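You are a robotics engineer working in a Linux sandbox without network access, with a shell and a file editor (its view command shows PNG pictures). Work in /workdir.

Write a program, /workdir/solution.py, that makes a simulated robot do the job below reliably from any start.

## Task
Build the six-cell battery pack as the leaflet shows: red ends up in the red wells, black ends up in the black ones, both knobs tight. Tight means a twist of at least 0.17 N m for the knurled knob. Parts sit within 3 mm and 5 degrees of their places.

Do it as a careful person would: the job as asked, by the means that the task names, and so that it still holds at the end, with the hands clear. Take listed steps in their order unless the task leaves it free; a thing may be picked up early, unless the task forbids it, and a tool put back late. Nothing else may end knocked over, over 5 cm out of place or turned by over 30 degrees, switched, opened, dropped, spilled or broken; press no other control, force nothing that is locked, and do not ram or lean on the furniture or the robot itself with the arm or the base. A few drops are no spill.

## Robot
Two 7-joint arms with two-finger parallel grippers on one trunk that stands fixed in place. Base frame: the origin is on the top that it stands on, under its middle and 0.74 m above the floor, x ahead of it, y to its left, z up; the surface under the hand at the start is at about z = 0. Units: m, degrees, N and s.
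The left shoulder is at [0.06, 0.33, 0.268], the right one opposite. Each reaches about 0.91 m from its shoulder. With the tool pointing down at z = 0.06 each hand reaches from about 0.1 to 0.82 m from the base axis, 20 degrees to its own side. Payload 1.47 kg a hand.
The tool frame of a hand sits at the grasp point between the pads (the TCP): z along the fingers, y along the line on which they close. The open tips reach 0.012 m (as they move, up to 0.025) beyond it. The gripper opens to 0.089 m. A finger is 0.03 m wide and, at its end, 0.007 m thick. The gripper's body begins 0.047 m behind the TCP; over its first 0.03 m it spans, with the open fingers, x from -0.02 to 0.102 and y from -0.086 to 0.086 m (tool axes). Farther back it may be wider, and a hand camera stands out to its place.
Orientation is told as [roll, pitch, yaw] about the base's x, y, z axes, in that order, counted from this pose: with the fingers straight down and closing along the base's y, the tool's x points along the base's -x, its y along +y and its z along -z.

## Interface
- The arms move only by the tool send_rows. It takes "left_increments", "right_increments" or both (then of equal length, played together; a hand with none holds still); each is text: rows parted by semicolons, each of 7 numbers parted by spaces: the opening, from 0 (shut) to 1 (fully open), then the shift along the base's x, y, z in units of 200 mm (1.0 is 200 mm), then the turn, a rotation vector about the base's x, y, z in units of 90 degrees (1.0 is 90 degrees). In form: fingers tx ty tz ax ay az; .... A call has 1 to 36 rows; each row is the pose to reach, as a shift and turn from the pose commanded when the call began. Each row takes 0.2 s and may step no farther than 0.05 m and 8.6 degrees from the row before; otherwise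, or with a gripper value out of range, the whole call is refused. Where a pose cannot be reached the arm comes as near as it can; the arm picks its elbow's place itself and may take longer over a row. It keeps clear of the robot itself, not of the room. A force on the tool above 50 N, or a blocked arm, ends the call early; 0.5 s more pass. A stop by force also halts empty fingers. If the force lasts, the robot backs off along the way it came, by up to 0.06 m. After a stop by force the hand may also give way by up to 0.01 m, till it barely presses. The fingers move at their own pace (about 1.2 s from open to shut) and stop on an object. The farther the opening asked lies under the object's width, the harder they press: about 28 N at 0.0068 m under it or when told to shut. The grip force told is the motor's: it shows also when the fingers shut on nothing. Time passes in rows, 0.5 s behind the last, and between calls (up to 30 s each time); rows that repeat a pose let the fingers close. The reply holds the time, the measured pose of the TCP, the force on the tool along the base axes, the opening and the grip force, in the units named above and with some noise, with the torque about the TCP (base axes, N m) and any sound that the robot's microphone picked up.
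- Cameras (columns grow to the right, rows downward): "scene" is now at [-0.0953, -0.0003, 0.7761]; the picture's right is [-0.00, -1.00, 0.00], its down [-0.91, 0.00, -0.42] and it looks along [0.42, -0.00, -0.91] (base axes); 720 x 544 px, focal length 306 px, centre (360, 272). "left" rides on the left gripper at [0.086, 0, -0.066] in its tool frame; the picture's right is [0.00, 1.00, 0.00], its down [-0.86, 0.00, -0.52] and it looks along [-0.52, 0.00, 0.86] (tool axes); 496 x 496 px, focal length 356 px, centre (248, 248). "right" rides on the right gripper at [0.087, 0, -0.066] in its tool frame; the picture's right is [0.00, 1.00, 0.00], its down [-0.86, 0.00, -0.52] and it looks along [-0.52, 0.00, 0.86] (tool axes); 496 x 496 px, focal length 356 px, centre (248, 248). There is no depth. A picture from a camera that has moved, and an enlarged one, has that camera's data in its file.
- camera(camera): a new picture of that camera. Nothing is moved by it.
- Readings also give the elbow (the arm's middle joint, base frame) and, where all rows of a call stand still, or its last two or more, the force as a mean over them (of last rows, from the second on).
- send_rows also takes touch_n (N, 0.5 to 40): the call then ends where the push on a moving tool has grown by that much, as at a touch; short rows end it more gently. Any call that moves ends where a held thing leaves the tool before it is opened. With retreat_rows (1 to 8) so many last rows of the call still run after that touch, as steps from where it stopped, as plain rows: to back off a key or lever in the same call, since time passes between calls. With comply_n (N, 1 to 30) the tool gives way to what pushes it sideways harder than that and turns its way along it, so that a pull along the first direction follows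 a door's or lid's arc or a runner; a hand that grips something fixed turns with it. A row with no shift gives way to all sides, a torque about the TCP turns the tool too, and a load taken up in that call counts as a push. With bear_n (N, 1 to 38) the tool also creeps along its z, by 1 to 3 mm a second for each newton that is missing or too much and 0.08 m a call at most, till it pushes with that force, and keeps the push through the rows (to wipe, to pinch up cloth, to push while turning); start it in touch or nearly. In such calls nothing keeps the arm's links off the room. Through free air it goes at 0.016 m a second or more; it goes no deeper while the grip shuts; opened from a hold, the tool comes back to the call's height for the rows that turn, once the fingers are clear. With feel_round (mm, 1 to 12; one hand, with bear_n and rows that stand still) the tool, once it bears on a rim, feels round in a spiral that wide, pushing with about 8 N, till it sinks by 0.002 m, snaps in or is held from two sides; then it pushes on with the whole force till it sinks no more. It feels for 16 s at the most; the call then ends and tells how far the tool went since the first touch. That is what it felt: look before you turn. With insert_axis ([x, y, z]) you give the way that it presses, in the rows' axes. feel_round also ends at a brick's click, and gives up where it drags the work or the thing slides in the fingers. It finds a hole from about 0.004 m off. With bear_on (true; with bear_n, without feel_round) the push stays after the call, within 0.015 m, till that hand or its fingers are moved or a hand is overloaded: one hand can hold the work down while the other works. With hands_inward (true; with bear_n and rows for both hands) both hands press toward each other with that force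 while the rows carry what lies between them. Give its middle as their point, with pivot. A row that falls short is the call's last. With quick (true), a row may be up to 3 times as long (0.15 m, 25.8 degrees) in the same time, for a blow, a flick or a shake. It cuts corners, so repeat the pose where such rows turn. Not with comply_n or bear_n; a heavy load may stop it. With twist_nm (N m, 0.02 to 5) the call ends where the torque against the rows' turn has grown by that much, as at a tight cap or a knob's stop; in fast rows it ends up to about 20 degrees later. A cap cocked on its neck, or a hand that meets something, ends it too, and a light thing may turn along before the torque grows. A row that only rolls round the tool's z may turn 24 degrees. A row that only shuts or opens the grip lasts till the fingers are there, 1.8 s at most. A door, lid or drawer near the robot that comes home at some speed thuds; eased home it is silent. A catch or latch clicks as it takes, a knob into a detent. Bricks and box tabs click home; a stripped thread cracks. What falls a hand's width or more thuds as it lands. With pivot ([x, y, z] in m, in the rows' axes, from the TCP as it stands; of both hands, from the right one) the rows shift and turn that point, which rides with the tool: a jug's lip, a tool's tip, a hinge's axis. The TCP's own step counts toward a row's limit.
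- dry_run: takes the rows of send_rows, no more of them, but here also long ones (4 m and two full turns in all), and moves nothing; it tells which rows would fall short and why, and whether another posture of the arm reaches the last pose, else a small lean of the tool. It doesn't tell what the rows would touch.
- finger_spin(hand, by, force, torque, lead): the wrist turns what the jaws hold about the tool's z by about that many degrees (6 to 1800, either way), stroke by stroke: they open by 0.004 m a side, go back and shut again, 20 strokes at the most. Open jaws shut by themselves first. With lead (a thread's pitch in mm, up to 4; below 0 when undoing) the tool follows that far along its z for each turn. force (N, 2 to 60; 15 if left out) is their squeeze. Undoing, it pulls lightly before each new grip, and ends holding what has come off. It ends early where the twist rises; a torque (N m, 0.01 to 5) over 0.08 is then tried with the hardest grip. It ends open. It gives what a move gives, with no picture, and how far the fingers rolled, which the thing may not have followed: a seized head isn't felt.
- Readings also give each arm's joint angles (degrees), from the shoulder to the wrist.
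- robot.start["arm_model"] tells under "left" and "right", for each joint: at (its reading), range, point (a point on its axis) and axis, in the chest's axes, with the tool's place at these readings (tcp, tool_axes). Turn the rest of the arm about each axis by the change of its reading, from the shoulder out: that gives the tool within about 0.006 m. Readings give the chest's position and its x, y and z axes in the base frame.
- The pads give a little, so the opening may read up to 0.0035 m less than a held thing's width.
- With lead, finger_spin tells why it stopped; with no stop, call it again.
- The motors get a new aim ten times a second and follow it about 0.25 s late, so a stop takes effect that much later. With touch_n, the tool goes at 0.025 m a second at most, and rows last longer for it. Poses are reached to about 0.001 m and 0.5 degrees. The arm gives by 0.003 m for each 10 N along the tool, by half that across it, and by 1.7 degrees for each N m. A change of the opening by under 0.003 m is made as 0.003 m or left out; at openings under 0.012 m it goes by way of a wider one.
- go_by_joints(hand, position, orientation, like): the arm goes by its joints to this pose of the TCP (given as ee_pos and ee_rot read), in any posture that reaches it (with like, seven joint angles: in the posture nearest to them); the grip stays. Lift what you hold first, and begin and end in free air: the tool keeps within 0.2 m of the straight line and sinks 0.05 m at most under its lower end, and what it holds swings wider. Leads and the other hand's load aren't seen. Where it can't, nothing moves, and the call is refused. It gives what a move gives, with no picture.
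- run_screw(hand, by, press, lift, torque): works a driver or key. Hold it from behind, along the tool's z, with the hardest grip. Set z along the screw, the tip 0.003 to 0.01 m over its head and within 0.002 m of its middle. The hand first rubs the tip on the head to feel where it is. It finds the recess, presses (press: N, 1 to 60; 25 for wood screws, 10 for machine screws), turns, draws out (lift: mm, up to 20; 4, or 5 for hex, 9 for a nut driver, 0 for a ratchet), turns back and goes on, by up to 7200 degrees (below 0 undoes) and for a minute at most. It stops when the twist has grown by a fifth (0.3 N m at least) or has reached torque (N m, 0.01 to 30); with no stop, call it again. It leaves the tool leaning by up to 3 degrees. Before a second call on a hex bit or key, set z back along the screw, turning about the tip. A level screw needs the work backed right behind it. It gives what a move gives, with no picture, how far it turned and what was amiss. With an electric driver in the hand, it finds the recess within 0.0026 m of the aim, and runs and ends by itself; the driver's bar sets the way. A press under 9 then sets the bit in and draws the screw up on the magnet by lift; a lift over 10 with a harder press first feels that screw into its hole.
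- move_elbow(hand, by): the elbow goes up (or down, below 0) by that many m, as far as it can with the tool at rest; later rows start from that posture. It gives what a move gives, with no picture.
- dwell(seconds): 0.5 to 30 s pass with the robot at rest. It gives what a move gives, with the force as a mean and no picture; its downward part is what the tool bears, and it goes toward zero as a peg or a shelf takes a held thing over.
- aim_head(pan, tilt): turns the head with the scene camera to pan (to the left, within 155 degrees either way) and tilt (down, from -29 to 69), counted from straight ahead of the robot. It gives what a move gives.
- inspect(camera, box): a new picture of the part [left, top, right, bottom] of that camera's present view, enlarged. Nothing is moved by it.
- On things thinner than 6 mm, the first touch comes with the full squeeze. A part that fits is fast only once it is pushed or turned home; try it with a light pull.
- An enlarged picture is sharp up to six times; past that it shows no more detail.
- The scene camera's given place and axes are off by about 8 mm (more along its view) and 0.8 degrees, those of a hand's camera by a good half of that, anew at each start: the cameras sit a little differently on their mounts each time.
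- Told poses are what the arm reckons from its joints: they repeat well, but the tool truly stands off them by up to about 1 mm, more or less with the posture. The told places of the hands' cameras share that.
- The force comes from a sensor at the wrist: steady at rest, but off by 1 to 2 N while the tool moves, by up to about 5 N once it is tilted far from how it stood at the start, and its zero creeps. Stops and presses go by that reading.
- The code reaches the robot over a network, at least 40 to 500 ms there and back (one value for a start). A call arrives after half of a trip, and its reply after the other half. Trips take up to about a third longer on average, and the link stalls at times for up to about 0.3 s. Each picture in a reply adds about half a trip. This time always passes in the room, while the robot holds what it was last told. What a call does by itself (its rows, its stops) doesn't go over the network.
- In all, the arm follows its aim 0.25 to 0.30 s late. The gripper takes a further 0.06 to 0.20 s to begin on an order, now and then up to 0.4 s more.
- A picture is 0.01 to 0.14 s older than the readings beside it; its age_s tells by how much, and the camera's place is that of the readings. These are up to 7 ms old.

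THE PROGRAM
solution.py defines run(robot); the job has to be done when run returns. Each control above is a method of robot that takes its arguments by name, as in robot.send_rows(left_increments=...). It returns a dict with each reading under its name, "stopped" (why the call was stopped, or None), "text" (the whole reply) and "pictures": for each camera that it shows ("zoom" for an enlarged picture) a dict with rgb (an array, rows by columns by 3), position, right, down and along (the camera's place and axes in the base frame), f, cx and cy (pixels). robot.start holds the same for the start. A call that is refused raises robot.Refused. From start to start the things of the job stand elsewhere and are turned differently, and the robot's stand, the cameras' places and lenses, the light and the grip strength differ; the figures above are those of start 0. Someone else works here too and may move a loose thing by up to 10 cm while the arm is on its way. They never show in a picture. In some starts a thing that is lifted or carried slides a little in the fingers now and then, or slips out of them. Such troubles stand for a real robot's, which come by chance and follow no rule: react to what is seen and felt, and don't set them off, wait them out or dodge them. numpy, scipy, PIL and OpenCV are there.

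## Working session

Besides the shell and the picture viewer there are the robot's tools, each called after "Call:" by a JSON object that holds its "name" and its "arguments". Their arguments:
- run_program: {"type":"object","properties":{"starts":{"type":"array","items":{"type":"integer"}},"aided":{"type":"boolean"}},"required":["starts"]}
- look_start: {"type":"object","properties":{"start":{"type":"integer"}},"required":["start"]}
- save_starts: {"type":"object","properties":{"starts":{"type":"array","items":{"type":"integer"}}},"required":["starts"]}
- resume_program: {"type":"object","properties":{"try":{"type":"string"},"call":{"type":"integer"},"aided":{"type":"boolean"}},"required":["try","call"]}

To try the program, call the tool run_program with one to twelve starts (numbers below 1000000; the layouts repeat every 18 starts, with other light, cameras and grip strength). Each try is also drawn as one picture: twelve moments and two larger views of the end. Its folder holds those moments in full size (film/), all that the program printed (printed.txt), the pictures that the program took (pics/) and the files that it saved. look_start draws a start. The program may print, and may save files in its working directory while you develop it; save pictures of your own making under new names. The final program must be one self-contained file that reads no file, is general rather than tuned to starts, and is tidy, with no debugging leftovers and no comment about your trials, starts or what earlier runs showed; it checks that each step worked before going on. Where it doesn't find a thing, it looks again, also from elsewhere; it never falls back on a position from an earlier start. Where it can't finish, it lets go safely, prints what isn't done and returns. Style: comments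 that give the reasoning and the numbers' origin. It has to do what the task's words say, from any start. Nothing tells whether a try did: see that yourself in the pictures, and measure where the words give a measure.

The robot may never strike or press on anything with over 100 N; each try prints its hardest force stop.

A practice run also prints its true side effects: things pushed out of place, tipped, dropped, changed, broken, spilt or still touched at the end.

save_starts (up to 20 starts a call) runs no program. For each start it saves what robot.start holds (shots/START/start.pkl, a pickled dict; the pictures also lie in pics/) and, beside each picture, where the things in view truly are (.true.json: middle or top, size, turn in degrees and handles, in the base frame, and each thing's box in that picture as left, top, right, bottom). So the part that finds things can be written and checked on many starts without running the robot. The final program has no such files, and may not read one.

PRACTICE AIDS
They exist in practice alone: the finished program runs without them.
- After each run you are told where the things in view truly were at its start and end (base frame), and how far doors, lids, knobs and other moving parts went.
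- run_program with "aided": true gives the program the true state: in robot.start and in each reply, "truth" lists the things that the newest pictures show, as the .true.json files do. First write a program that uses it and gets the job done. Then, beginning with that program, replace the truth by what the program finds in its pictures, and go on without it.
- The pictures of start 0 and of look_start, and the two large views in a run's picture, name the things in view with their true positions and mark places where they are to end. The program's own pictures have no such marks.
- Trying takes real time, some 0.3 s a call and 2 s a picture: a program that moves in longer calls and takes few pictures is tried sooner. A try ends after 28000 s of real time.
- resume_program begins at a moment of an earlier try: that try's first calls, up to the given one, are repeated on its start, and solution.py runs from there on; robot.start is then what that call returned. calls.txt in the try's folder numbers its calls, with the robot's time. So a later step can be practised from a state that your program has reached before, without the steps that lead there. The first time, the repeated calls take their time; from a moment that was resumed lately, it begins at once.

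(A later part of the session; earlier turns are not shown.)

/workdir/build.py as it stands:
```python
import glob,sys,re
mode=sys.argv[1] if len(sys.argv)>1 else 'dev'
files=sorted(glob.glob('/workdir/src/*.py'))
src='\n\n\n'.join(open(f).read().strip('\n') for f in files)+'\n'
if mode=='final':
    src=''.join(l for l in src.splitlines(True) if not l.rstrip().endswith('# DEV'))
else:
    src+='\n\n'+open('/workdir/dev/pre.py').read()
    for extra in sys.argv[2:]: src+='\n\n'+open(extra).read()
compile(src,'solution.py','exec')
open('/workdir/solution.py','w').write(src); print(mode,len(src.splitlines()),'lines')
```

Call:
{"name": "run_program", "arguments": {"starts": [100,122,123,124,125,126,127,128,129,130,131,132]}}

```text
start 100: the program ran to its end; ended at 1783 s after 875 calls; force stops 0; side effects: none; picture: runs/041_start100/film.png
truly, at the start (base frame, m): round cell middle [0.24, 0.316, 0.047], turned -133.0 degrees; round cell middle [0.269, 0.121, 0.047], turned 42.0 degrees; round cell middle [0.335, 0.165, 0.047], turned 10.0 degrees; round cell middle [0.405, 0.26, 0.047], turned 60.0 degrees; round cell middle [0.405, 0.2, 0.047], turned 110.0 degrees; round cell middle [0.38, 0.006, 0.047], turned -116.0 degrees; cell grid middle [0.405, -0.13, 0.019], turned -90.0 degrees; contact bridge middle [0.256, -0.017, 0.018], turned -48.0 degrees; contact bridge middle [0.212, -0.213, 0.011], turned 177.0 degrees; contact bridge middle [0.356, -0.253, 0.018], turned 80.0 degrees; pack cover middle [0.3, -0.13, 0.025], turned -90.0 degrees; knurled knob middle [0.223, 0.229, 0.014], turned -142.0 degrees; knurled knob middle [0.427, 0.313, 0.019], turned 76.0 degrees; cell carrier middle [0.32, 0.027, 0.063], turned -90.0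 degrees; pack leaflet middle [0.598, 0.029, 0.133], turned -89.0 degrees; pack kit board middle [0.35, 0.02, 0.017], turned -90.0 degrees
truly, at the end (base frame, m): round cell middle [0.307, -0.005, 0.051], turned 155.0 degrees; round cell middle [0.307, 0.02, 0.051], turned -93.0 degrees; round cell middle [0.332, 0.045, 0.051], turned -75.0 degrees; round cell middle [0.332, -0.005, 0.051], turned -12.0 degrees; round cell middle [0.307, 0.044, 0.051], turned 161.0 degrees; cell grid middle [0.32, 0.02, 0.083], turned -90.0 degrees; pack cover middle [0.319, 0.02, 0.104], turned -90.0 degrees; knurled knob middle [0.32, -0.028, 0.115], turned -48.0 degrees; knurled knob middle [0.32, 0.068, 0.115], turned 74.0 degrees; motor jig middle [0.33, -0.75, 0.043], turned -90.0 degrees; ball bearing middle [0.295, -0.61, 0.023], turned -90.0 degrees; brass spacer middle [0.39, -0.61, 0.024], turned -90.0 degrees; blue plug middle [0.412, 0.698, 0.008], turned 180.0 degrees; green plug middle [0.252, 0.889, 0.006], turned 180.0 degrees; stator parts board middle [0.35, -0.56, 0.017], turned -90.0 degrees; ball bearing middle [0.295, -0.505, 0.023], turned -90.0 degrees

start 122: the program ran to its end; ended at 1542 s after 734 calls; force stops 0; side effects: none; picture: runs/041_start122/film.png
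truly, at the start (base frame, m): round cell middle [0.187, 0.258, 0.047], turned -69.0 degrees; round cell middle [0.207, 0.118, 0.047], turned -132.0 degrees; round cell middle [0.285, 0.165, 0.047], turned 10.0 degrees; round cell middle [0.355, 0.26, 0.047], turned 60.0 degrees; round cell middle [0.355, 0.2, 0.047], turned 110.0 degrees; round cell middle [0.388, 0.07, 0.047], turned 176.0 degrees; cell grid middle [0.355, -0.13, 0.019], turned -90.0 degrees; contact bridge middle [0.389, -0.235, 0.018], turned 146.0 degrees; contact bridge middle [0.307, -0.291, 0.016], turned 5.0 degrees; contact bridge middle [0.318, -0.229, 0.018], turned 83.0 degrees; pack cover middle [0.25, -0.13, 0.025], turned -90.0 degrees; knurled knob middle [0.194, -0.004, 0.019], turned 146.0 degrees; knurled knob middle [0.188, 0.051, 0.019], turned 32.0 degrees; pack leaflet middle [0.549, -0.035, 0.133], turned -94.0 degrees; pack kit board middle [0.3, 0.02, 0.017], turned -90.0 degrees; cell carrier middle [0.27, 0.027, 0.063], turned -90.0 degrees
truly, at the end (base frame, m): round cell middle [0.258, -0.005, 0.051], turned -135.0 degrees; round cell middle [0.283, -0.005, 0.051], turned -40.0 degrees; round cell middle [0.283, 0.045, 0.051], turned -13.0 degrees; round cell middle [0.258, 0.02, 0.051], turned 90.0 degrees; round cell middle [0.258, 0.045, 0.051], turned 114.0 degrees; cell grid middle [0.27, 0.02, 0.083], turned -90.0 degrees; pack cover middle [0.27, 0.02, 0.104], turned -90.0 degrees; knurled knob middle [0.27, -0.028, 0.115], turned -59.0 degrees; knurled knob middle [0.27, 0.068, 0.115], turned 166.0 degrees; motor jig middle [0.28, -0.75, 0.043], turned -90.0 degrees; ball bearing middle [0.245, -0.61, 0.023], turned -90.0 degrees; blue plug middle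 [0.362, 0.698, 0.008], turned -180.0 degrees; brass spacer middle [0.34, -0.61, 0.024], turned -90.0 degrees; axle collar middle [0.245, -0.895, 0.022], turned -90.0 degrees; stator parts board middle [0.3, -0.56, 0.017], turned -90.0 degrees; wound stator middle [0.331, -0.531, 0.025], turned -55.0 degrees

start 123: the program ran to its end; ended at 1724 s after 721 calls; force stops 0; side effects: none; picture: runs/041_start123/film.png
truly, at the start (base frame, m): round cell middle [0.305, 0.24, 0.047], turned 89.0 degrees; round cell middle [0.302, 0.185, 0.047], turned -164.0 degrees; round cell middle [0.335, 0.115, 0.047], turned 10.0 degrees; round cell middle [0.405, 0.21, 0.047], turned 60.0 degrees; round cell middle [0.405, 0.15, 0.047], turned 110.0 degrees; round cell middle [0.431, -0.044, 0.047], turned 100.0 degrees; cell grid middle [0.405, -0.18, 0.019], turned -90.0 degrees; contact bridge middle [0.432, -0.348, 0.014], turned -124.0 degrees; contact bridge middle [0.285, -0.324, 0.018], turned 134.0 degrees; contact bridge middle [0.232, -0.141, 0.018], turned -27.0 degrees; pack cover middle [0.3, -0.18, 0.025], turned -90.0 degrees; knurled knob middle [0.393, 0.296, 0.012], turned -4.0 degrees; knurled knob middle [0.255, -0.058, 0.019], turned 132.0 degrees; pack leaflet middle [0.604, 0.038, 0.133], turned -88.0 degrees; cell carrier middle [0.32, -0.023, 0.063], turned -90.0 degrees; pack kit board middle [0.35, -0.03, 0.017], turned -90.0 degrees
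truly, at the end (base frame, m): round cell middle [0.332, -0.03, 0.051], turned 3.0 degrees; round cell middle [0.307, -0.005, 0.051], turned 68.0 degrees; round cell middle [0.307, -0.029, 0.051], turned -98.0 degrees; round cell middle [0.332, -0.055, 0.051], turned -58.0 degrees; round cell middle [0.332, -0.005, 0.051], turned 16.0 degrees; round cell middle [0.307, -0.055, 0.051], turned -157.0 degrees; cell grid middle [0.32, -0.03, 0.083], turned -90.0 degrees; pack cover middle [0.319, -0.03, 0.104], turned -90.0 degrees; knurled knob middle [0.32, -0.078, 0.115], turned -57.0 degrees; knurled knob middle [0.319, 0.018, 0.115], turned 57.0 degrees; ball bearing middle [0.295, -0.66, 0.023], turned -90.0 degrees; yellow plug middle [0.332, 0.72, 0.006], turned -180.0 degrees; motor jig middle [0.33, -0.8, 0.043], turned -90.0 degrees; brass spacer middle [0.39, -0.66, 0.024], turned -90.0 degrees; stator parts board middle [0.35, -0.61, 0.017], turned -90.0 degrees; ball bearing middle [0.295, -0.555, 0.023], turned -90.0 degrees

start 124: the program ran to its end; ended at 1704 s after 745 calls; force stops 0; side effects: none; picture: runs/041_start124/film.png
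truly, at the start (base frame, m): round cell middle [0.29, 0.263, 0.047], turned -150.0 degrees; round cell middle [0.333, 0.064, 0.047], turned -80.0 degrees; round cell middle [0.335, 0.115, 0.047], turned 10.0 degrees; round cell middle [0.405, 0.21, 0.047], turned 60.0 degrees; round cell middle [0.405, 0.15, 0.047], turned 110.0 degrees; round cell middle [0.39, 0.056, 0.047], turned 116.0 degrees; cell grid middle [0.405, -0.18, 0.019], turned -90.0 degrees; contact bridge middle [0.274, -0.319, 0.018], turned -119.0 degrees; contact bridge middle [0.376, -0.314, 0.018], turned 110.0 degrees; contact bridge middle [0.226, -0.228, 0.016], turned -125.0 degrees; pack cover middle [0.3, -0.18, 0.025], turned -90.0 degrees; knurled knob middle [0.222, 0.201, 0.013], turned 118.0 degrees; knurled knob middle [0.29, 0.108, 0.019], turned -136.0 degrees; pack leaflet middle [0.589, -0.16, 0.133], turned -91.0 degrees; cell carrier middle [0.32, -0.023, 0.063], turned -90.0 degrees; pack kit board middle [0.35, -0.03, 0.017], turned -90.0 degrees
truly, at the end (base frame, m): round cell middle [0.307, -0.005, 0.051], turned -165.0 degrees; round cell middle [0.308, -0.055, 0.051], turned -47.0 degrees; round cell middle [0.333, -0.005, 0.051], turned 98.0 degrees; round cell middle [0.307, -0.029, 0.051], turned 71.0 degrees; round cell middle [0.333, -0.055, 0.051], turned 110.0 degrees; round cell middle [0.332, -0.029, 0.051], turned 138.0 degrees; cell grid middle [0.32, -0.03, 0.083], turned -90.0 degrees; pack cover middle [0.32, -0.03, 0.104], turned -90.0 degrees; knurled knob middle [0.32, -0.078, 0.115], turned 8.0 degrees; knurled knob middle [0.32, 0.018, 0.115], turned 22.0 degrees; ball bearing middle [0.295, -0.66, 0.023], turned -90.0 degrees; motor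 jig middle [0.33, -0.8, 0.043], turned -90.0 degrees; brass spacer middle [0.39, -0.66, 0.024], turned -90.0 degrees; stator parts board middle [0.35, -0.61, 0.017], turned -90.0 degrees; ball bearing middle [0.295, -0.555, 0.023], turned -90.0 degrees; blue plug middle [0.412, 0.648, 0.008], turned -180.0 degrees

start 125: the program ran to its end; ended at 1995 s after 1039 calls; force stops 0; side effects: none; picture: runs/041_start125/film.png
truly, at the start (base frame, m): round cell middle [0.301, 0.385, 0.047], turned -174.0 degrees; round cell middle [0.245, 0.224, 0.047], turned -19.0 degrees; round cell middle [0.335, 0.265, 0.047], turned 10.0 degrees; round cell middle [0.405, 0.36, 0.047], turned 60.0 degrees; round cell middle [0.405, 0.3, 0.047], turned 110.0 degrees; round cell middle [0.418, 0.084, 0.047], turned 88.0 degrees; cell grid middle [0.4, -0.068, 0.019], turned -166.0 degrees; contact bridge middle [0.24, 0.017, 0.018], turned -20.0 degrees; contact bridge middle [0.277, -0.141, 0.018], turned 129.0 degrees; contact bridge middle [0.433, -0.156, 0.018], turned 117.0 degrees; pack cover middle [0.3, -0.03, 0.025], turned -90.0 degrees; knurled knob middle [0.284, 0.276, 0.019], turned 69.0 degrees; knurled knob middle [0.407, 0.425, 0.019], turned -3.0 degrees; pack leaflet middle [0.588, 0.151, 0.133], turned -91.0 degrees; cell carrier middle [0.32, 0.127, 0.063], turned -90.0 degrees; pack kit board middle [0.35, 0.12, 0.017], turned -90.0 degrees
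truly, at the end (base frame, m): round cell middle [0.307, 0.095, 0.051], turned -23.0 degrees; round cell middle [0.307, 0.145, 0.051], turned -34.0 degrees; round cell middle [0.333, 0.145, 0.051], turned -9.0 degrees; round cell middle [0.332, 0.095, 0.051], turned 120.0 degrees; round cell middle [0.307, 0.12, 0.051], turned -57.0 degrees; round cell middle [0.332, 0.12, 0.051], turned 32.0 degrees; cell grid middle [0.32, 0.121, 0.083], turned 90.0 degrees; contact bridge middle [0.321, 0.096, 0.092], turned 90.0 degrees; pack cover middle [0.32, 0.12, 0.104], turned -91.0 degrees; knurled knob middle [0.32, 0.168, 0.115], turned 10.0 degrees; knurled knob middle [0.32, 0.072, 0.115], turned 72.0 degrees; axle collar middle [0.295, -0.795, 0.022], turned -90.0 degrees; rotor bell middle [0.385, -0.8, 0.033], turned -90.0 degrees; motor jig middle [0.33, -0.65, 0.043], turned -90.0 degrees; rotor parts board middle [0.35, -0.84, 0.017], turned -90.0 degrees; ball bearing middle [0.295, -0.51, 0.023], turned -90.0 degrees

start 126: the program ran to its end; ended at 2265 s after 1127 calls; force stops 0; side effects: none; picture: runs/041_start126/film.png
truly, at the start (base frame, m): round cell middle [0.143, 0.077, 0.01], turned -93.0 degrees; round cell middle [0.138, 0.167, 0.011], turned -92.0 degrees; round cell middle [0.285, 0.165, 0.047], turned 10.0 degrees; round cell middle [0.355, 0.26, 0.047], turned 60.0 degrees; round cell middle [0.355, 0.2, 0.047], turned 110.0 degrees; round cell middle [0.379, 0.112, 0.047], turned -93.0 degrees; cell grid middle [0.371, 0.0, 0.019], turned -86.0 degrees; contact bridge middle [0.267, -0.296, 0.016], turned 17.0 degrees; contact bridge middle [0.177, -0.078, 0.016], turned -52.0 degrees; contact bridge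 middle [0.385, -0.252, 0.018], turned -160.0 degrees; pack cover middle [0.25, -0.13, 0.025], turned -90.0 degrees; knurled knob middle [0.255, 0.29, 0.019], turned 110.0 degrees; knurled knob middle [0.397, 0.282, 0.019], turned -172.0 degrees; pack leaflet middle [0.552, 0.0, 0.133], turned -92.0 degrees; cell carrier middle [0.27, 0.027, 0.063], turned -90.0 degrees; pack kit board middle [0.3, 0.02, 0.017], turned -90.0 degrees
truly, at the end (base frame, m): round cell middle [0.258, -0.005, 0.051], turned -21.0 degrees; round cell middle [0.257, 0.02, 0.051], turned -13.0 degrees; round cell middle [0.283, -0.006, 0.051], turned -53.0 degrees; round cell middle [0.282, 0.045, 0.051], turned -164.0 degrees; round cell middle [0.257, 0.045, 0.051], turned -118.0 degrees; cell grid middle [0.27, 0.02, 0.083], turned -90.0 degrees; contact bridge middle [0.27, -0.004, 0.092], turned 90.0 degrees; pack cover middle [0.269, 0.019, 0.104], turned -90.0 degrees; knurled knob middle [0.27, 0.068, 0.115], turned 143.0 degrees; knurled knob middle [0.27, -0.028, 0.115], turned -149.0 degrees; motor jig middle [0.28, -0.75, 0.043], turned -90.0 degrees; ball bearing middle [0.245, -0.61, 0.023], turned -90.0 degrees; blue plug middle [0.362, 0.698, 0.008], turned 180.0 degrees; brass spacer middle [0.34, -0.61, 0.024], turned -90.0 degrees; axle collar middle [0.245, -0.895, 0.022], turned -90.0 degrees; stator parts board middle [0.3, -0.56, 0.017], turned -90.0 degrees

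start 127: the program ran to its end; ended at 2417 s after 1168 calls; force stops 0; side effects: none; picture: runs/041_start127/film.png
truly, at the start (base frame, m): round cell middle [0.264, 0.067, 0.047], turned 94.0 degrees; round cell middle [0.332, 0.264, 0.016], turned 10.0 degrees; round cell middle [0.335, 0.065, 0.047], turned 10.0 degrees; round cell middle [0.405, 0.16, 0.047], turned 60.0 degrees; round cell middle [0.405, 0.1, 0.047], turned 110.0 degrees; round cell middle [0.406, -0.03, 0.047], turned -166.0 degrees; cell grid middle [0.411, -0.155, 0.019], turned 105.0 degrees; contact bridge middle [0.257, -0.385, 0.018], turned -63.0 degrees; contact bridge middle [0.373, -0.35, 0.018], turned -12.0 degrees; contact bridge middle [0.219, -0.219, 0.013], turned 153.0 degrees; pack cover middle [0.3, -0.23, 0.025], turned -90.0 degrees; knurled knob middle [0.251, 0.194, 0.019], turned 38.0 degrees; knurled knob middle [0.239, -0.079, 0.019], turned 80.0 degrees; pack leaflet middle [0.599, -0.132, 0.133], turned -93.0 degrees; cell carrier middle [0.32, -0.073, 0.063], turned -90.0 degrees; pack kit board middle [0.35, -0.08, 0.017], turned -90.0 degrees
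truly, at the end (base frame, m): round cell middle [0.307, -0.055, 0.051], turned 20.0 degrees; round cell middle [0.307, -0.105, 0.051], turned 150.0 degrees; round cell middle [0.307, -0.081, 0.051], turned 8.0 degrees; round cell middle [0.332, -0.055, 0.051], turned 13.0 degrees; round cell middle [0.332, -0.105, 0.051], turned 150.0 degrees; round cell middle [0.332, -0.08, 0.051], turned -110.0 degrees; cell grid middle [0.32, -0.08, 0.083], turned 90.0 degrees; contact bridge middle [0.321, -0.104, 0.092], turned 91.0 degrees; pack cover middle [0.32, -0.08, 0.104], turned -90.0 degrees; knurled knob middle [0.32, -0.128, 0.115], turned -24.0 degrees; knurled knob middle [0.32, -0.032, 0.115], turned 9.0 degrees; ball bearing middle [0.295, -0.71, 0.023], turned -90.0 degrees; brass spacer middle [0.39, -0.71, 0.024], turned -90.0 degrees; ball bearing middle [0.295, -0.605, 0.023], turned -90.0 degrees; stator parts board middle [0.35, -0.66, 0.017], turned -90.0 degrees; wound stator middle [0.381, -0.631, 0.025], turned -55.0 degrees

start 128: the program ran to its end; ended at 2016 s after 987 calls; force stops 0; side effects: none; picture: runs/041_start128/film.png
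truly, at the start (base frame, m): round cell middle [0.26, 0.267, 0.047], turned -60.0 degrees; round cell middle [0.14, 0.161, 0.01], turned -92.0 degrees; round cell middle [0.285, 0.115, 0.047], turned 10.0 degrees; round cell middle [0.355, 0.21, 0.047], turned 60.0 degrees; round cell middle [0.355, 0.15, 0.047], turned 110.0 degrees; round cell middle [0.394, 0.134, 0.047], turned 103.0 degrees; cell grid middle [0.355, -0.18, 0.019], turned -90.0 degrees; contact bridge middle [0.171, -0.124, 0.014], turned 136.0 degrees; contact bridge middle [0.308, -0.344, 0.016], turned 18.0 degrees; contact bridge middle [0.362, -0.277, 0.018], turned -121.0 degrees; pack cover middle [0.25, -0.18, 0.025], turned -90.0 degrees; knurled knob middle [0.211, 0.293, 0.012], turned -166.0 degrees; knurled knob middle [0.209, -0.007, 0.019], turned 110.0 degrees; pack leaflet middle [0.56, -0.096, 0.133], turned -88.0 degrees; cell carrier middle [0.27, -0.023, 0.063], turned -90.0 degrees; pack kit board middle [0.3, -0.03, 0.017], turned -90.0 degrees
truly, at the end (base frame, m): round cell middle [0.283, -0.03, 0.051], turned -144.0 degrees; round cell middle [0.257, -0.055, 0.051], turned -139.0 degrees; round cell middle [0.282, -0.055, 0.051], turned -56.0 degrees; round cell middle [0.283, -0.006, 0.051], turned -30.0 degrees; round cell middle [0.257, -0.03, 0.051], turned 5.0 degrees; round cell middle [0.258, -0.005, 0.051], turned 27.0 degrees; cell grid middle [0.27, -0.03, 0.083], turned -90.0 degrees; pack cover middle [0.269, -0.03, 0.104], turned -90.0 degrees; knurled knob middle [0.27, 0.018, 0.115], turned 86.0 degrees; knurled knob middle [0.27, -0.078, 0.115], turned -2.0 degrees; ball bearing middle [0.245, -0.66, 0.023], turned -90.0 degrees; brass spacer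 middle [0.34, -0.66, 0.024], turned -90.0 degrees; motor jig middle [0.28, -0.8, 0.043], turned -90.0 degrees; blue plug middle [0.362, 0.648, 0.008], turned -180.0 degrees; stator parts board middle [0.3, -0.61, 0.017], turned -90.0 degrees; wound stator middle [0.331, -0.581, 0.025], turned -55.0 degrees

start 129: the program ran to its end; ended at 1903 s after 924 calls; force stops 0; side effects: none; picture: runs/041_start129/film.png
truly, at the start (base frame, m): round cell middle [0.399, 0.311, 0.047], turned -8.0 degrees; round cell middle [0.137, 0.233, 0.01], turned -94.0 degrees; round cell middle [0.285, 0.165, 0.047], turned 10.0 degrees; round cell middle [0.355, 0.26, 0.047], turned 60.0 degrees; round cell middle [0.355, 0.2, 0.047], turned 110.0 degrees; round cell middle [0.356, -0.035, 0.047], turned 13.0 degrees; cell grid middle [0.355, -0.13, 0.019], turned -90.0 degrees; contact bridge middle [0.19, -0.219, 0.018], turned -123.0 degrees; contact bridge middle [0.166, -0.114, 0.006], turned 1.0 degrees; contact bridge middle [0.179, -0.026, 0.016], turned 82.0 degrees; pack cover middle [0.25, -0.13, 0.025], turned -90.0 degrees; knurled knob middle [0.29, 0.119, 0.019], turned -122.0 degrees; knurled knob middle [0.212, 0.023, 0.019], turned 149.0 degrees; pack leaflet middle [0.538, 0.064, 0.133], turned -91.0 degrees; pack kit board middle [0.3, 0.02, 0.017], turned -90.0 degrees; cell carrier middle [0.27, 0.027, 0.063], turned -90.0 degrees
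truly, at the end (base frame, m): round cell middle [0.283, 0.02, 0.051], turned -15.0 degrees; round cell middle [0.258, -0.005, 0.051], turned 73.0 degrees; round cell middle [0.257, 0.02, 0.051], turned -20.0 degrees; round cell middle [0.258, 0.045, 0.051], turned -60.0 degrees; cell grid middle [0.27, 0.02, 0.083], turned -90.0 degrees; pack cover middle [0.269, 0.019, 0.104], turned -89.0 degrees; knurled knob middle [0.27, -0.028, 0.115], turned 40.0 degrees; knurled knob middle [0.27, 0.068, 0.115], turned -33.0 degrees; motor jig middle [0.28, -0.75, 0.043], turned -90.0 degrees; ball bearing middle [0.245, -0.61, 0.023], turned -90.0 degrees; brass spacer middle [0.34, -0.61, 0.024], turned -90.0 degrees; axle collar middle [0.245, -0.895, 0.022], turned -90.0 degrees; stator parts board middle [0.3, -0.56, 0.017], turned -90.0 degrees; green plug middle [0.202, 0.89, 0.006], turned -180.0 degrees; wound stator middle [0.331, -0.531, 0.025], turned -55.0 degrees; motor leaflet middle [0.569, -0.75, 0.133], turned -90.0 degrees

start 130: the program ran to its end; ended at 1776 s after 794 calls; force stops 0; side effects: none; picture: runs/041_start130/film.png
truly, at the start (base frame, m): round cell middle [0.195, 0.33, 0.01], turned 90.0 degrees; round cell middle [0.302, 0.326, 0.047], turned 30.0 degrees; round cell middle [0.335, 0.165, 0.047], turned 10.0 degrees; round cell middle [0.405, 0.26, 0.047], turned 60.0 degrees; round cell middle [0.405, 0.2, 0.047], turned 110.0 degrees; round cell middle [0.427, 0.105, 0.047], turned 85.0 degrees; cell grid middle [0.405, -0.13, 0.019], turned -90.0 degrees; contact bridge middle [0.277, -0.227, 0.018], turned 6.0 degrees; contact bridge middle [0.236, -0.006, 0.018], turned -87.0 degrees; contact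 bridge middle [0.334, -0.302, 0.011], turned -100.0 degrees; pack cover middle [0.3, -0.13, 0.025], turned -90.0 degrees; knurled knob middle [0.266, 0.156, 0.019], turned -98.0 degrees; knurled knob middle [0.336, 0.125, 0.019], turned 80.0 degrees; pack leaflet middle [0.611, -0.001, 0.133], turned -89.0 degrees; cell carrier middle [0.32, 0.027, 0.063], turned -90.0 degrees; pack kit board middle [0.35, 0.02, 0.017], turned -90.0 degrees
truly, at the end (base frame, m): round cell middle [0.332, 0.019, 0.051], turned 118.0 degrees; round cell middle [0.308, -0.005, 0.051], turned -118.0 degrees; round cell middle [0.307, 0.019, 0.051], turned 77.0 degrees; round cell middle [0.333, 0.044, 0.051], turned 115.0 degrees; round cell middle [0.308, 0.045, 0.051], turned 31.0 degrees; cell grid middle [0.32, 0.02, 0.083], turned -91.0 degrees; contact bridge middle [0.32, -0.005, 0.092], turned 89.0 degrees; pack cover middle [0.32, 0.02, 0.104], turned -91.0 degrees; knurled knob middle [0.32, -0.028, 0.115], turned -7.0 degrees; knurled knob middle [0.32, 0.068, 0.115], turned -1.0 degrees; motor jig middle [0.33, -0.75, 0.043], turned -90.0 degrees; ball bearing middle [0.295, -0.61, 0.023], turned -90.0 degrees; brass spacer middle [0.39, -0.61, 0.024], turned -90.0 degrees; blue plug middle [0.412, 0.698, 0.008], turned -180.0 degrees; stator parts board middle [0.35, -0.56, 0.017], turned -90.0 degrees; ball bearing middle [0.295, -0.505, 0.023], turned -90.0 degrees

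start 131: the program ran to its end; ended at 1462 s after 645 calls; force stops 0; side effects: none; picture: runs/041_start131/film.png
truly, at the start (base frame, m): round cell middle [0.29, 0.238, 0.047], turned -60.0 degrees; round cell middle [0.245, 0.094, 0.047], turned -174.0 degrees; round cell middle [0.335, 0.165, 0.047], turned 10.0 degrees; round cell middle [0.405, 0.26, 0.047], turned 60.0 degrees; round cell middle [0.405, 0.2, 0.047], turned 110.0 degrees; round cell middle [0.36, 0.117, 0.047], turned -34.0 degrees; cell grid middle [0.405, -0.13, 0.019], turned -90.0 degrees; contact bridge middle [0.317, -0.256, 0.018], turned 97.0 degrees; contact bridge middle [0.216, -0.155, 0.006], turned -180.0 degrees; contact bridge middle [0.441, -0.298, 0.015], turned 175.0 degrees; pack cover middle [0.3, -0.13, 0.025], turned -90.0 degrees; knurled knob middle [0.243, -0.017, 0.019], turned -52.0 degrees; knurled knob middle [0.264, 0.054, 0.019], turned -95.0 degrees; cell carrier middle [0.32, 0.027, 0.063], turned -90.0 degrees; pack kit board middle [0.35, 0.02, 0.017], turned -90.0 degrees; pack leaflet middle [0.609, 0.041, 0.133], turned -92.0 degrees
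truly, at the end (base frame, m): round cell middle [0.307, 0.045, 0.051], turned 139.0 degrees; round cell middle [0.307, -0.005, 0.051], turned 96.0 degrees; round cell middle [0.332, -0.005, 0.051], turned -126.0 degrees; round cell middle [0.307, 0.02, 0.051], turned -87.0 degrees; round cell middle [0.333, 0.045, 0.051], turned -21.0 degrees; round cell middle [0.332, 0.02, 0.051], turned -117.0 degrees; cell grid middle [0.32, 0.02, 0.083], turned -90.0 degrees; pack cover middle [0.32, 0.02, 0.104], turned -90.0 degrees; knurled knob middle [0.32, -0.028, 0.115], turned -33.0 degrees; knurled knob middle [0.32, 0.068, 0.115], turned 124.0 degrees; motor jig middle [0.33, -0.75, 0.043], turned -90.0 degrees; ball bearing middle [0.295, -0.61, 0.023], turned -90.0 degrees; brass spacer middle [0.39, -0.61, 0.024], turned -90.0 degrees; blue plug middle [0.412, 0.698, 0.008], turned -180.0 degrees; stator parts board middle [0.35, -0.56, 0.017], turned -90.0 degrees; ball bearing middle [0.295, -0.505, 0.023], turned -90.0 degrees

start 132: the program ran to its end; ended at 1567 s after 752 calls; force stops 0; side effects: none; picture: runs/041_start132/film.png
truly, at the start (base frame, m): round cell middle [0.292, 0.145, 0.047], turned -10.0 degrees; round cell middle [0.421, 0.366, 0.01], turned -2.0 degrees; round cell middle [0.335, 0.165, 0.047], turned 10.0 degrees; round cell middle [0.405, 0.26, 0.047], turned 60.0 degrees; round cell middle [0.405, 0.2, 0.047], turned 110.0 degrees; round cell middle [0.379, 0.112, 0.047], turned 118.0 degrees; cell grid middle [0.405, -0.13, 0.019], turned -90.0 degrees; contact bridge middle [0.226, -0.254, 0.016], turned -125.0 degrees; contact bridge middle [0.33, -0.28, 0.018], turned -163.0 degrees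; contact bridge middle [0.391, -0.258, 0.018], turned 47.0 degrees; pack cover middle [0.3, -0.13, 0.025], turned -90.0 degrees; knurled knob middle [0.24, 0.297, 0.019], turned -47.0 degrees; knurled knob middle [0.304, 0.291, 0.019], turned 67.0 degrees; red plug middle [0.292, 0.709, 0.007], turned 180.0 degrees; blue plug middle [0.412, 0.698, 0.008], turned 180.0 degrees; yellow plug middle [0.332, 0.77, 0.006], turned 180.0 degrees
truly, at the end (base frame, m): round cell middle [0.307, -0.005, 0.051], turned 151.0 degrees; round cell middle [0.308, 0.02, 0.051], turned -90.0 degrees; round cell middle [0.308, 0.045, 0.051], turned -33.0 degrees; cell grid middle [0.32, 0.02, 0.083], turned -91.0 degrees; pack cover middle [0.32, 0.02, 0.104], turned -91.0 degrees; knurled knob middle [0.32, -0.028, 0.115], turned 141.0 degrees; knurled knob middle [0.321, 0.068, 0.115], turned 124.0 degrees; motor jig middle [0.33, -0.75, 0.043], turned -90.0 degrees; red plug middle [0.292, 0.709, 0.007], turned 180.0 degrees; yellow plug middle [0.332, 0.77, 0.006], turned 180.0 degrees; ball bearing middle [0.295, -0.61, 0.023], turned -90.0 degrees; brass spacer middle [0.39, -0.61, 0.024], turned -90.0 degrees; blue plug middle [0.412, 0.698, 0.008], turned 180.0 degrees; green plug middle [0.252, 0.889, 0.006], turned 180.0 degrees; stator parts board middle [0.35, -0.56, 0.017], turned -90.0 degrees; white plug middle [0.372, 0.899, 0.007], turned 180.0 degrees
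```

```bash
cd /workdir; for r in runs/041_*; do echo == $r; grep -E "TROUBLE|PRINT|CRASH|ABORT|GAVE|nudged" $r/log.txt | cut -c1-150; done
```

```text
== runs/041_start100
 849.4 TROUBLE the right arm was stopped on its way: stopped in row 6 (right hand): the held thing left the tool; the commanded pose is now the measur
1782.8 PRINT The pack is built and both knobs are tight.
== runs/041_start122
1192.4 TROUBLE the knob has moved
1542.0 PRINT The pack is built and both knobs are tight.
== runs/041_start123
1723.8 PRINT The pack is built and both knobs are tight.
== runs/041_start124
1703.7 PRINT The pack is built and both knobs are tight.
== runs/041_start125
 332.5 TROUBLE the left arm was stopped on its way: stopped in row 8 (left hand): the held thing left the tool; the commanded pose is now the measured
1022.5 TROUBLE the bridge does not go in
1238.5 TROUBLE the left arm was stopped on its way: stopped in row 8 (left hand): the held thing left the tool; the commanded pose is now the measured
1373.7 TROUBLE the cover has moved
1995.0 PRINT The pack is built and both knobs are tight.
== runs/041_start126
 538.4 TROUBLE the left arm was stopped on its way: stopped in row 8 (left hand): the held thing left the tool; the commanded pose is now the measured
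 704.2 TROUBLE the left arm was stopped on its way: stopped in row 8 (left hand): the held thing left the tool; the commanded pose is now the measured
 828.4 TROUBLE the fingers did not close on the cell
 895.1 TROUBLE the fingers did not close on the cell
1148.1 nudged [-24.2 -14.    0. ] [ 0.8 -0.6 -1.5]
2264.6 PRINT The pack is built and both knobs are tight.
== runs/041_start127
 300.7 TROUBLE the left arm was stopped on its way: stopped in row 8 (left hand): the held thing left the tool; the commanded pose is now the measured
 929.7 TROUBLE the left arm was stopped on its way: stopped in row 4 (left hand): the held thing left the tool; the commanded pose is now the measured
1543.1 TROUBLE the left arm was stopped on its way: stopped in row 8 (left hand): the held thing left the tool; the commanded pose is now the measured
1969.9 TROUBLE the right arm was stopped on its way: stopped in row 6 (right hand): the held thing left the tool; the commanded pose is now the measur
2416.8 PRINT The pack is built and both knobs are tight.
== runs/041_start128
1177.8 TROUBLE the left arm was stopped on its way: stopped in row 7 (left hand): the held thing left the tool; the commanded pose is now the measured
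2015.7 PRINT The pack is built and both knobs are tight.
== runs/041_start129
 299.7 TROUBLE the left arm was stopped on its way: stopped in row 6 (left hand): the held thing left the tool; the commanded pose is now the measured
1124.1 TROUBLE the left arm was stopped on its way: stopped in row 8 (left hand): the held thing left the tool; the commanded pose is now the measured
1902.8 PRINT The pack is built and both knobs are tight.
== runs/041_start130
1776.2 PRINT The pack is built and both knobs are tight.
== runs/041_start131
1462.0 PRINT The pack is built and both knobs are tight.
== runs/041_start132
 956.8 TROUBLE the right arm did not get freely to a pose
1225.0 TROUBLE the right arm did not get freely to a pose
1566.8 PRINT The pack is built and both knobs are tight.
```

```bash
cd /workdir && python3 build.py final && cp solution.py /tmp/final_a.py && wc -l solution.py && grep -n -i -E "DEV|debug|trial|start [0-9]|open\(|pickle|truth|import " solution.py; sed -n 1,420p solution.py
```

```text
final 2373 lines
2373 solution.py
9:import contextlib
10:import copy
11:import functools
12:import itertools
13:import re
15:import cv2
16:import numpy as np
17:from scipy.ndimage import gaussian_filter
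18:from scipy.spatial import ConvexHull
19:from scipy.spatial.transform import Rotation
"""Builds the six-cell battery pack: cells, grid, bridges, cover and knobs, in the leaflet's order.

The head's camera finds the kit and the loose parts. The hands' cameras, trued on their own fingers and on the
carrier, measure each part before it is taken, in the fingers, and in its seat. A part that lies the wrong way, or
where the fingers have no room, is first set down on the board or pushed clear. Parts go in by touch, and the
wrist's torque tells when a knob is tight. After any trouble the hands are emptied and the table is looked over again.
"""

import contextlib
import copy
import functools
import itertools
import re

import cv2
import numpy as np
from scipy.ndimage import gaussian_filter
from scipy.spatial import ConvexHull
from scipy.spatial.transform import Rotation

MM = 0.001
X, Y, Z = np.eye(3)
DOWN = np.diag([-1.0, 1.0, -1.0])  # tool axes at roll = pitch = yaw = 0


# ---------------------------------------------------------------- geometry
# A pose is a 4 x 4 matrix; lengths are in metres and angles in degrees.

def unit(v):
    v = np.asarray(v, float)
    return v / np.maximum(np.linalg.norm(v, axis=-1, keepdims=True), 1e-12)


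def turn(axis, degrees):
    return Rotation.from_rotvec(unit(axis) * np.radians(degrees)).as_matrix()


def rotvec(R):
    return Rotation.from_matrix(R).as_rotvec()


def pose(R=None, p=(0, 0, 0)):
    T = np.eye(4)
    if R is not None:
        T[:3, :3] = R
    T[:3, 3] = p
    return T


def inv(T):
    return pose(T[:3, :3].T, -T[:3, :3].T @ T[:3, 3])


def apply(T, points):
    return np.asarray(points, float) @ T[:3, :3].T + T[:3, 3]


def shifted(T, by):
    return pose(T[:3, :3], T[:3, 3] + by)


def nudged(T, step):
    """T shifted by step[:3] and turned about its own origin by the rotation vector step[3:]."""
    return pose(Rotation.from_rotvec(step[3:]).as_matrix() @ T[:3, :3], T[:3, 3] + step[:3])


def angle(a, b):
    return float(np.degrees(np.arccos(np.clip(unit(a) @ unit(b), -1, 1))))


def swing(a, b):
    """The shortest turn that takes direction a to direction b."""
    axis = np.cross(a, b)
    if np.linalg.norm(axis) < 1e-9:
        axis = np.cross(a, X if abs(unit(a)[0]) < 0.9 else Y)
    return turn(axis, angle(a, b))


def is_level(R):
    """Whether one of these axes is within about 10 degrees of plumb."""
    return np.abs(R[2]).max() > 0.98


def squared(R):
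    """These axes, swung by as little as makes one of them plumb."""
    k = np.abs(R[2]).argmax()
    return swing(R[:, k], np.sign(R[2, k]) * Z) @ R


def heading(v):
    return float(np.degrees(np.arctan2(v[1], v[0])))


def wrap(degrees, period=360.0):
    return (degrees + period / 2) % period - period / 2


def apart(A, B):
    """Distance and angle between two poses."""
    return (float(np.linalg.norm(A[:3, 3] - B[:3, 3])),
            float(np.degrees(np.linalg.norm(rotvec(A[:3, :3] @ B[:3, :3].T)))))


def alike(poses, others):
    """For each pose, how many of the others lie within 40 mm of it (seen from above) and 20 degrees."""
    others = np.reshape(others, (-1, 4, 4))
    aligned = np.einsum("nij,kij->nk", poses[:, :3, :3], others[:, :3, :3]) > 1 + 2 * np.cos(np.radians(20))
    return (aligned & (np.linalg.norm(poses[:, None, :2, 3] - others[:, :2, 3], axis=2) < 0.04)).sum(1)


def upright(yaw):
    """Tool axes with the fingers straight down and the camera's side toward that heading."""
    return turn(Z, yaw + 180) @ DOWN


def tool_axes(along, closing):
    z = unit(along)
    y = unit(closing - (closing @ z) * z)
    return np.column_stack([np.cross(y, z), y, z])


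# ---------------------------------------------------------------- arm kinematics

class Chain:
    """One arm's joints, from robot.start["arm_model"]; used to judge poses before they are tried."""

    def __init__(self, model, chest):
        self.at = np.array(model["at"], float)
        self.range = np.array(model["range"], float)
        self.points = apply(chest, model["point"])
        self.axes = unit(np.array(model["axis"]) @ chest[:3, :3].T)
        axes = Rotation.from_matrix(np.array(model["tool_axes"]).T).as_matrix()
        self.tool = chest @ pose(axes, model["tcp"])
        self.shoulder = self.points[0]
        self.sense = np.sign(self.axes[0, 2])  # the left arm counts its roll joints the other way

    def forward(self, q):
        """For n sets of joint angles: the tool's axes and place, and each joint's point and axis."""
        n = len(q)
        R, t = np.tile(np.eye(3), (n, 1, 1)), np.zeros((n, 3))
        points, axes = np.zeros((n, 7, 3)), np.zeros((n, 7, 3))
        for j, (p, w) in enumerate(zip(self.points, self.axes)):
            points[:, j], axes[:, j] = R @ p + t, R @ w
            K = np.cross(np.eye(3), w)
            a = np.radians(q[:, j] - self.at[j])[:, None, None]
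            R = R @ (np.eye(3) + np.sin(a) * K + (1 - np.cos(a)) * K @ K)
            t = points[:, j] - R @ p
        return R @ self.tool[:3, :3], R @ self.tool[:3, 3] + t, points, axes

    def solve(self, poses):
        """Elbow-up joint angles (joint 3 at zero) for the poses, and the room left to the first six joints' limits."""
        poses = np.asarray(poses).reshape(-1, 4, 4)
        goal_R, goal_p = poses[:, :3, :3], poses[:, :3, 3]
        out = goal_p - 0.25 * goal_R[:, :, 2] - self.shoulder
        q = np.tile([0.0, -10, 0, 125, 0, 65, 0], (len(poses), 1))
        q[:, 0] = self.sense * np.degrees(np.arctan2(out[:, 1], out[:, 0]))
        R, _, _, axes = self.forward(q)
        twist = Rotation.from_matrix(np.swapaxes(R, 1, 2) @ goal_R).as_quat()
        sign = np.sign(np.einsum("ni,ni->n", axes[:, 6], R[:, :, 2]))
        q[:, 6] = wrap(sign * 2 * np.degrees(np.arctan2(twist[:, 2], twist[:, 3])))
        free = [0, 1, 3, 4, 5, 6]
        for _ in range(24):
            R, p, points, axes = self.forward(q)
            spin = Rotation.from_matrix(goal_R @ np.swapaxes(R, 1, 2)).as_rotvec()
            error = np.hstack([goal_p - p, 0.3 * spin])
            if np.abs(error).max() < 2e-4:
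                break
            J = np.concatenate([np.cross(axes, p[:, None] - points), 0.3 * axes], 2)[:, free]
            step = np.linalg.solve(J @ np.swapaxes(J, 1, 2) + 2e-4 * np.eye(6), J @ error[:, :, None])[:, :, 0]
            q[:, free] += np.degrees(step / np.maximum(1, np.abs(step).max(1, keepdims=True) / 0.4))
        q[:, 6] = wrap(q[:, 6])
        room = np.minimum(q - self.range[:, 0], self.range[:, 1] - q)[:, :6].min(1)
        room[np.abs(error).max(1) > 2 * MM] = -180
        return q, room

    def wind(self, last_joint):
        """How far the wrist can still turn the tool clockwise about its z."""
        return self.range[6, 1] - np.sign(self.axes[6] @ self.tool[:3, 2]) * last_joint

    def forearm(self, q):
        """Points along the middle of the forearm and the wrist, for n sets of joint angles."""
        R, p, points, _ = self.forward(q)
        elbow, wrist, flange = points[:, 3], points[:, 5], p - 0.25 * R[:, :, 2]
        return np.stack([(elbow + wrist) / 2, (elbow + 3 * wrist) / 4, wrist, (wrist + flange) / 2, flange], 1)


# ---------------------------------------------------------------- fitting shapes to pictures

def _chroma(plus, minus):
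    return lambda c: (c[..., plus] - c[..., minus]) / (c.sum(-1) + 30)


def _glare(c):
    return np.clip((c[..., :2].min(-1) - 225) / 25, 0, 1)


# Colour measures that hardly change with shading, and the least step in each that counts as an edge.
TINTS = {
    "red": (_chroma(0, 1), 0.05),
    "teal": (_chroma(1, 0), 0.05),
    "blue": (_chroma(2, 0), 0.04),
    "gold": (lambda c: np.maximum(_chroma(1, 2)(c), 0.25 * _glare(c)), 0.02),  # brass may mirror a lamp
    "light": (lambda c: np.sqrt(c.sum(-1) / 765), 0.025),
    "dark": (lambda c: -np.sqrt(c.sum(-1) / 765), 0.025),
}


def hues(rgb):
    """Logarithms of red over green, blue over green, and brightness."""
    r, g, b = np.moveaxis(rgb + 4, -1, 0)
    return np.stack([np.log(r / g), np.log(b / g), np.log(r + g + b)], -1)


class View:
    """A picture with its camera. The told pose is off by `mount` (in its own axes) and by its arm's `bias`."""

    def __init__(self, picture, mount=np.eye(4), bias=np.zeros(3), white=np.zeros(2)):
        self.white = white
        self.rgb = np.ascontiguousarray(picture["rgb"][..., :3], np.float32)
        axes = np.column_stack([picture["right"], picture["down"], picture["along"]])
        self.told = pose(Rotation.from_matrix(axes).as_matrix(), picture["position"] + bias)
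        self.pose = self.told @ mount
        self.tool = None  # the hand's pose, for a hand's camera
        self.f = float(picture["f"])
        self.centre = np.array([picture["cx"], picture["cy"]]) - 0.5  # array indices count pixel middles
        self.size = np.array(self.rgb.shape[1::-1])
        self.fingers, self.held, self.blockers = [], [], []  # what may hide a thing: (piece, its pose, a margin) each

    @property
    def eye(self):
        return self.pose[:3, 3]

    def seen_from_tool(self):
        """The same picture, with all places counted in the axes of its hand's tool."""
        view, back = copy.copy(self), inv(self.tool)
        view.pose, view.down = back @ self.pose, -self.tool[2, :3]
        view.fingers = [(piece, back @ at, grow) for piece, at, grow in self.fingers]
        return view

    def project(self, points):
        c = (np.asarray(points) - self.eye) @ self.pose[:3, :3]
        return self.f * c[..., :2] / np.maximum(c[..., 2:], MM) + self.centre

    def ray(self, uv):
        uv = (np.asarray(uv, float) - self.centre) / self.f
        return np.concatenate([uv, np.ones_like(uv[..., :1])], -1) @ self.pose[:3, :3].T

    def on_level(self, uv, z):
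        d = self.ray(uv)
        return self.eye + d * (z - self.eye[2]) / d[..., 2:]

    def inside(self, uv, margin=0):
        return ((uv >= margin) & (uv <= self.size - 1 - margin)).all(-1)

    def sees(self, points):
        """Which of the points lie behind none of the fingers and blockers."""
        seen = np.ones(len(points), bool)
        for piece, at, grow in self.fingers + self.blockers:
            back = inv(at)
            seen &= ~piece.hides(apply(back, self.eye), apply(back, points), grow)
        return seen

    def colours(self, uv):
        grid = np.asarray(uv, np.float32).reshape(-1, uv.shape[-2] if uv.ndim > 2 else 1, 2)
        out = cv2.remap(self.rgb, grid[..., 0], grid[..., 1], cv2.INTER_LINEAR, borderMode=cv2.BORDER_REPLICATE)
        return out.reshape(*uv.shape[:-1], 3)

    def per_mm(self, point):
        """Pixels for each millimetre at that point."""
        return self.f * MM / max(np.linalg.norm(point - self.eye), 0.02)

    def paints(self):
        """Which pixels have each of the parts' colours. The bounds lie between the colours measured on them."""
        r, b, light = np.moveaxis(hues(cv2.GaussianBlur(self.rgb, (0, 0), 0.8)) - [*self.white, 0], -1, 0)
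        light -= np.percentile(light, 75)
        gold = (r > -0.05) & (r < 0.42) & (b < -0.46)
        glares = cv2.connectedComponents((_glare(self.rgb) > 0.4).astype(np.uint8))[1]
        beside = cv2.dilate(gold.astype(np.uint8), np.ones((5, 5), np.uint8)) > 0
        gold |= np.isin(glares, glares[beside]) & (glares > 0)
        return {"red": r > 0.42, "teal": (r < -0.17) & (b < 0.27), "blue": b > 0.3, "gold": gold,
                "dark": (np.abs(r - 0.03) < 0.22) & (b < 0.3) & (light < -0.3 + 1.2 * np.minimum(b, 0))}


class Piece:
    """A convex body, or a flat mark that faces one way, that stands out by one of the TINTS."""

    def __init__(self, points, tint=None, facing=None, solid=None):
        self.points = np.asarray(points, float)
        self.tint, self.facing = tint, facing
        self.planes = None
        if facing is None if solid is None else solid:
            planes = ConvexHull(self.points).equations
            self.planes = planes[np.unique(planes.round(5), axis=0, return_index=True)[1]]
        self.middle = self.points.mean(0)
        self.radius = np.linalg.norm(self.points - self.middle, axis=1).max()

    def crossing(self, eye, rays, grow):
        """At what share of each ray from the eye it enters and leaves the body, grown by so much (its own axes)."""
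        rate = rays @ self.planes[:, :3].T
        t = (grow - self.planes[:, :3] @ eye - self.planes[:, 3]) / np.where(np.abs(rate) < 1e-12, 1e-12, rate)
        return np.where(rate < 0, t, 0).max(1), np.where(rate >= 0, t, 1).min(1)

    def hides(self, eye, points, grow):
        """Which of the points the body hides from the eye."""
        near = np.linalg.norm(np.cross(unit(points - eye), self.middle - eye), axis=1) < self.radius + grow
        if near.any():
            enter, leave = self.crossing(eye, points[near] - eye, grow)
            near[near] = enter < np.minimum(leave, 1)
        return near


def ring(radius, z, at=(0, 0), n=36):
    a = np.arange(n) * 2 * np.pi / n
    return np.column_stack([at[0] + radius * np.cos(a), at[1] + radius * np.sin(a), np.full(n, z)])


def lathe(profile, at=(0, 0), n=36):
    """Points of a body of revolution from (radius, height) pairs."""
    return np.vstack([ring(r, z, at, n) for r, z in profile])


def slab(half_x, half_y, heights, corner=0.0):
    """Points of a rectangle with rounded corners, at each of the heights."""
    arc = ring(corner, 0, n=24)[:7 if corner else 1, :2] + [half_x - corner, half_y - corner]
    outline = np.vstack([arc * s for s in itertools.product((1, -1), repeat=2)])
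    return np.vstack([np.column_stack([outline, np.full(len(outline), z)]) for z in heights])


def block(low, high):
    return np.array(list(itertools.product(*zip(low, high))), float)


def outline(shape, T, view, spacing):
    """Visible outline points of the shape at pose T: own coordinates, outward normals in the picture, piece."""
    eye = apply(inv(T), view.eye)
    found = []
    for k, piece in enumerate(shape):
        if piece.tint is None or piece.facing is not None and unit(eye - piece.middle) @ piece.facing < 0.2:
            continue
        uv = view.project(apply(T, piece.points))
        a = cv2.convexHull(uv.astype(np.float32), returnPoints=False)[:, 0]
        b = np.roll(a, -1)
        side = uv[b] - uv[a]
        length = np.linalg.norm(side, axis=1) + 1e-9
        ends = np.cumsum(length)
        n = int(np.clip(ends[-1] / spacing, 8, 120))
        s = (np.arange(n) + 0.5) * ends[-1] / n
        i = np.searchsorted(ends, s)
        back = ((ends[i] - s) / length[i])[:, None]
        points = piece.points[a[i]] * back + piece.points[b[i]] * (1 - back)
        found.append((points, side[i, ::-1] * [1, -1] / length[i, None], np.full(n, k)))
    if not found:
        return np.zeros((0, 3)), np.zeros((0, 2)), np.zeros(0, int)
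    points, normals, owner = (np.concatenate(v) for v in zip(*found))
    world = apply(T, points)
    seen = view.inside(view.project(world), 3) & view.sees(world)
    tints = np.array([str(piece.tint) if piece.facing is None else "" for piece in shape])[owner]
    for k, piece in enumerate(shape):
        if piece.planes is not None:
            # Against a body of the same tint a body's outline does not show, even if that piece lies behind it.
            depth = np.where(tints == piece.tint, 3.0, 1.0)[:, None]
            seen &= (owner == k) | ~piece.hides(eye, eye + (points - eye) * depth, -0.15 * MM)
    return points[seen], normals[seen], owner[seen]


def edges(shape, T, view, reach, spacing=6.0):
    """Looks across the outline, within `reach` pixels, for the step out of each piece's tint.

    Returns the outline points, their normals, where the edge was found, and a weight (0: no edge).
    """
    points, normals, owner = outline(shape, T, view, spacing)
    uv = view.project(apply(T, points))
    if not len(points):
        return points, normals, uv, np.zeros(0)
    stride = max(0.7, reach / 14)
    half = int(np.ceil(reach / stride)) + 3
    offsets = np.arange(-half, half + 1) * stride
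    line = uv[:, None] + offsets[:, None] * normals[:, None]
    along = normals[:, None, ::-1] * [1, -1] * min(1.5, spacing / 3)
    colours = sum(view.colours(line + k * along) for k in (-1, 0, 1)) / 3
    step = np.zeros((len(points), len(offsets) - 4))
    tints = np.array([str(piece.tint) for piece in shape])[owner]
    for name in set(tints):
        measure, least = TINTS[name]
        v = measure(colours[tints == name])
        step[tints == name] = (v[:, :-4] + v[:, 1:-3] - v[:, 3:-1] - v[:, 4:]) / (2 * least)
    offsets = offsets[2:-2]
    mid = step[:, 1:-1]
    peak = (mid >= step[:, :-2]) & (mid > step[:, 2:]) & (mid > 1)
    merit = np.where(peak, np.sqrt(np.abs(mid)) * np.exp(-0.8 * (offsets[1:-1] / reach) ** 2), 0)
    rows, best = np.arange(len(points)), merit.argmax(1) + 1
    low, top, high = (step[rows, best + k] for k in (-1, 0, 1))
    fine = np.clip(0.5 * (low - high) / np.minimum(low - 2 * top + high, -1e-6), -1, 1)
    weight = np.where(merit.max(1) > 0, np.clip(top / 3, 0, 1), 0)
    return points, normals, uv + (offsets[best] + fine * stride)[:, None] * normals, weight


def slopes(view, world, normals):
    """How far each point's image moves along its normal, per metre that the point moves."""
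    c = (world - view.eye) @ view.pose[:3, :3]
    d = np.column_stack([normals, -(normals * c[:, :2]).sum(1) / c[:, 2]])
    return (view.f / c[:, 2:] * d) @ view.pose[:3, :3].T


def robust(miss, scale):
    return 1 / (1 + (miss / scale) ** 2) ** 2


def fit(shape, T, views, reaches, firm=(0.02, 0.02, 0.02, 30, 30, 30), spacing=6.0):
    """Moves pose T till the shape's outline lies on the edges in all views; returns it and a score, 0 to 1.

    `reaches` are the search widths in mm, one for each round. `firm` tells how well T is known
    beforehand: along (m) and about (degrees) the base axes. The arm's reckoning differs by some tenths of a
    millimetre between postures; each of several views may slide by that much, lest it be taken for a lean.
    """
    start, n = T, len(views)
    slides = np.zeros((n, 3))
    hold = 1 / np.concatenate([firm[:3], np.radians(firm[3:]), np.full(3 * n, 0.4 * MM if n > 1 else 1e-6)]) ** 2
    score = 0.0
    for reach in reaches:
```

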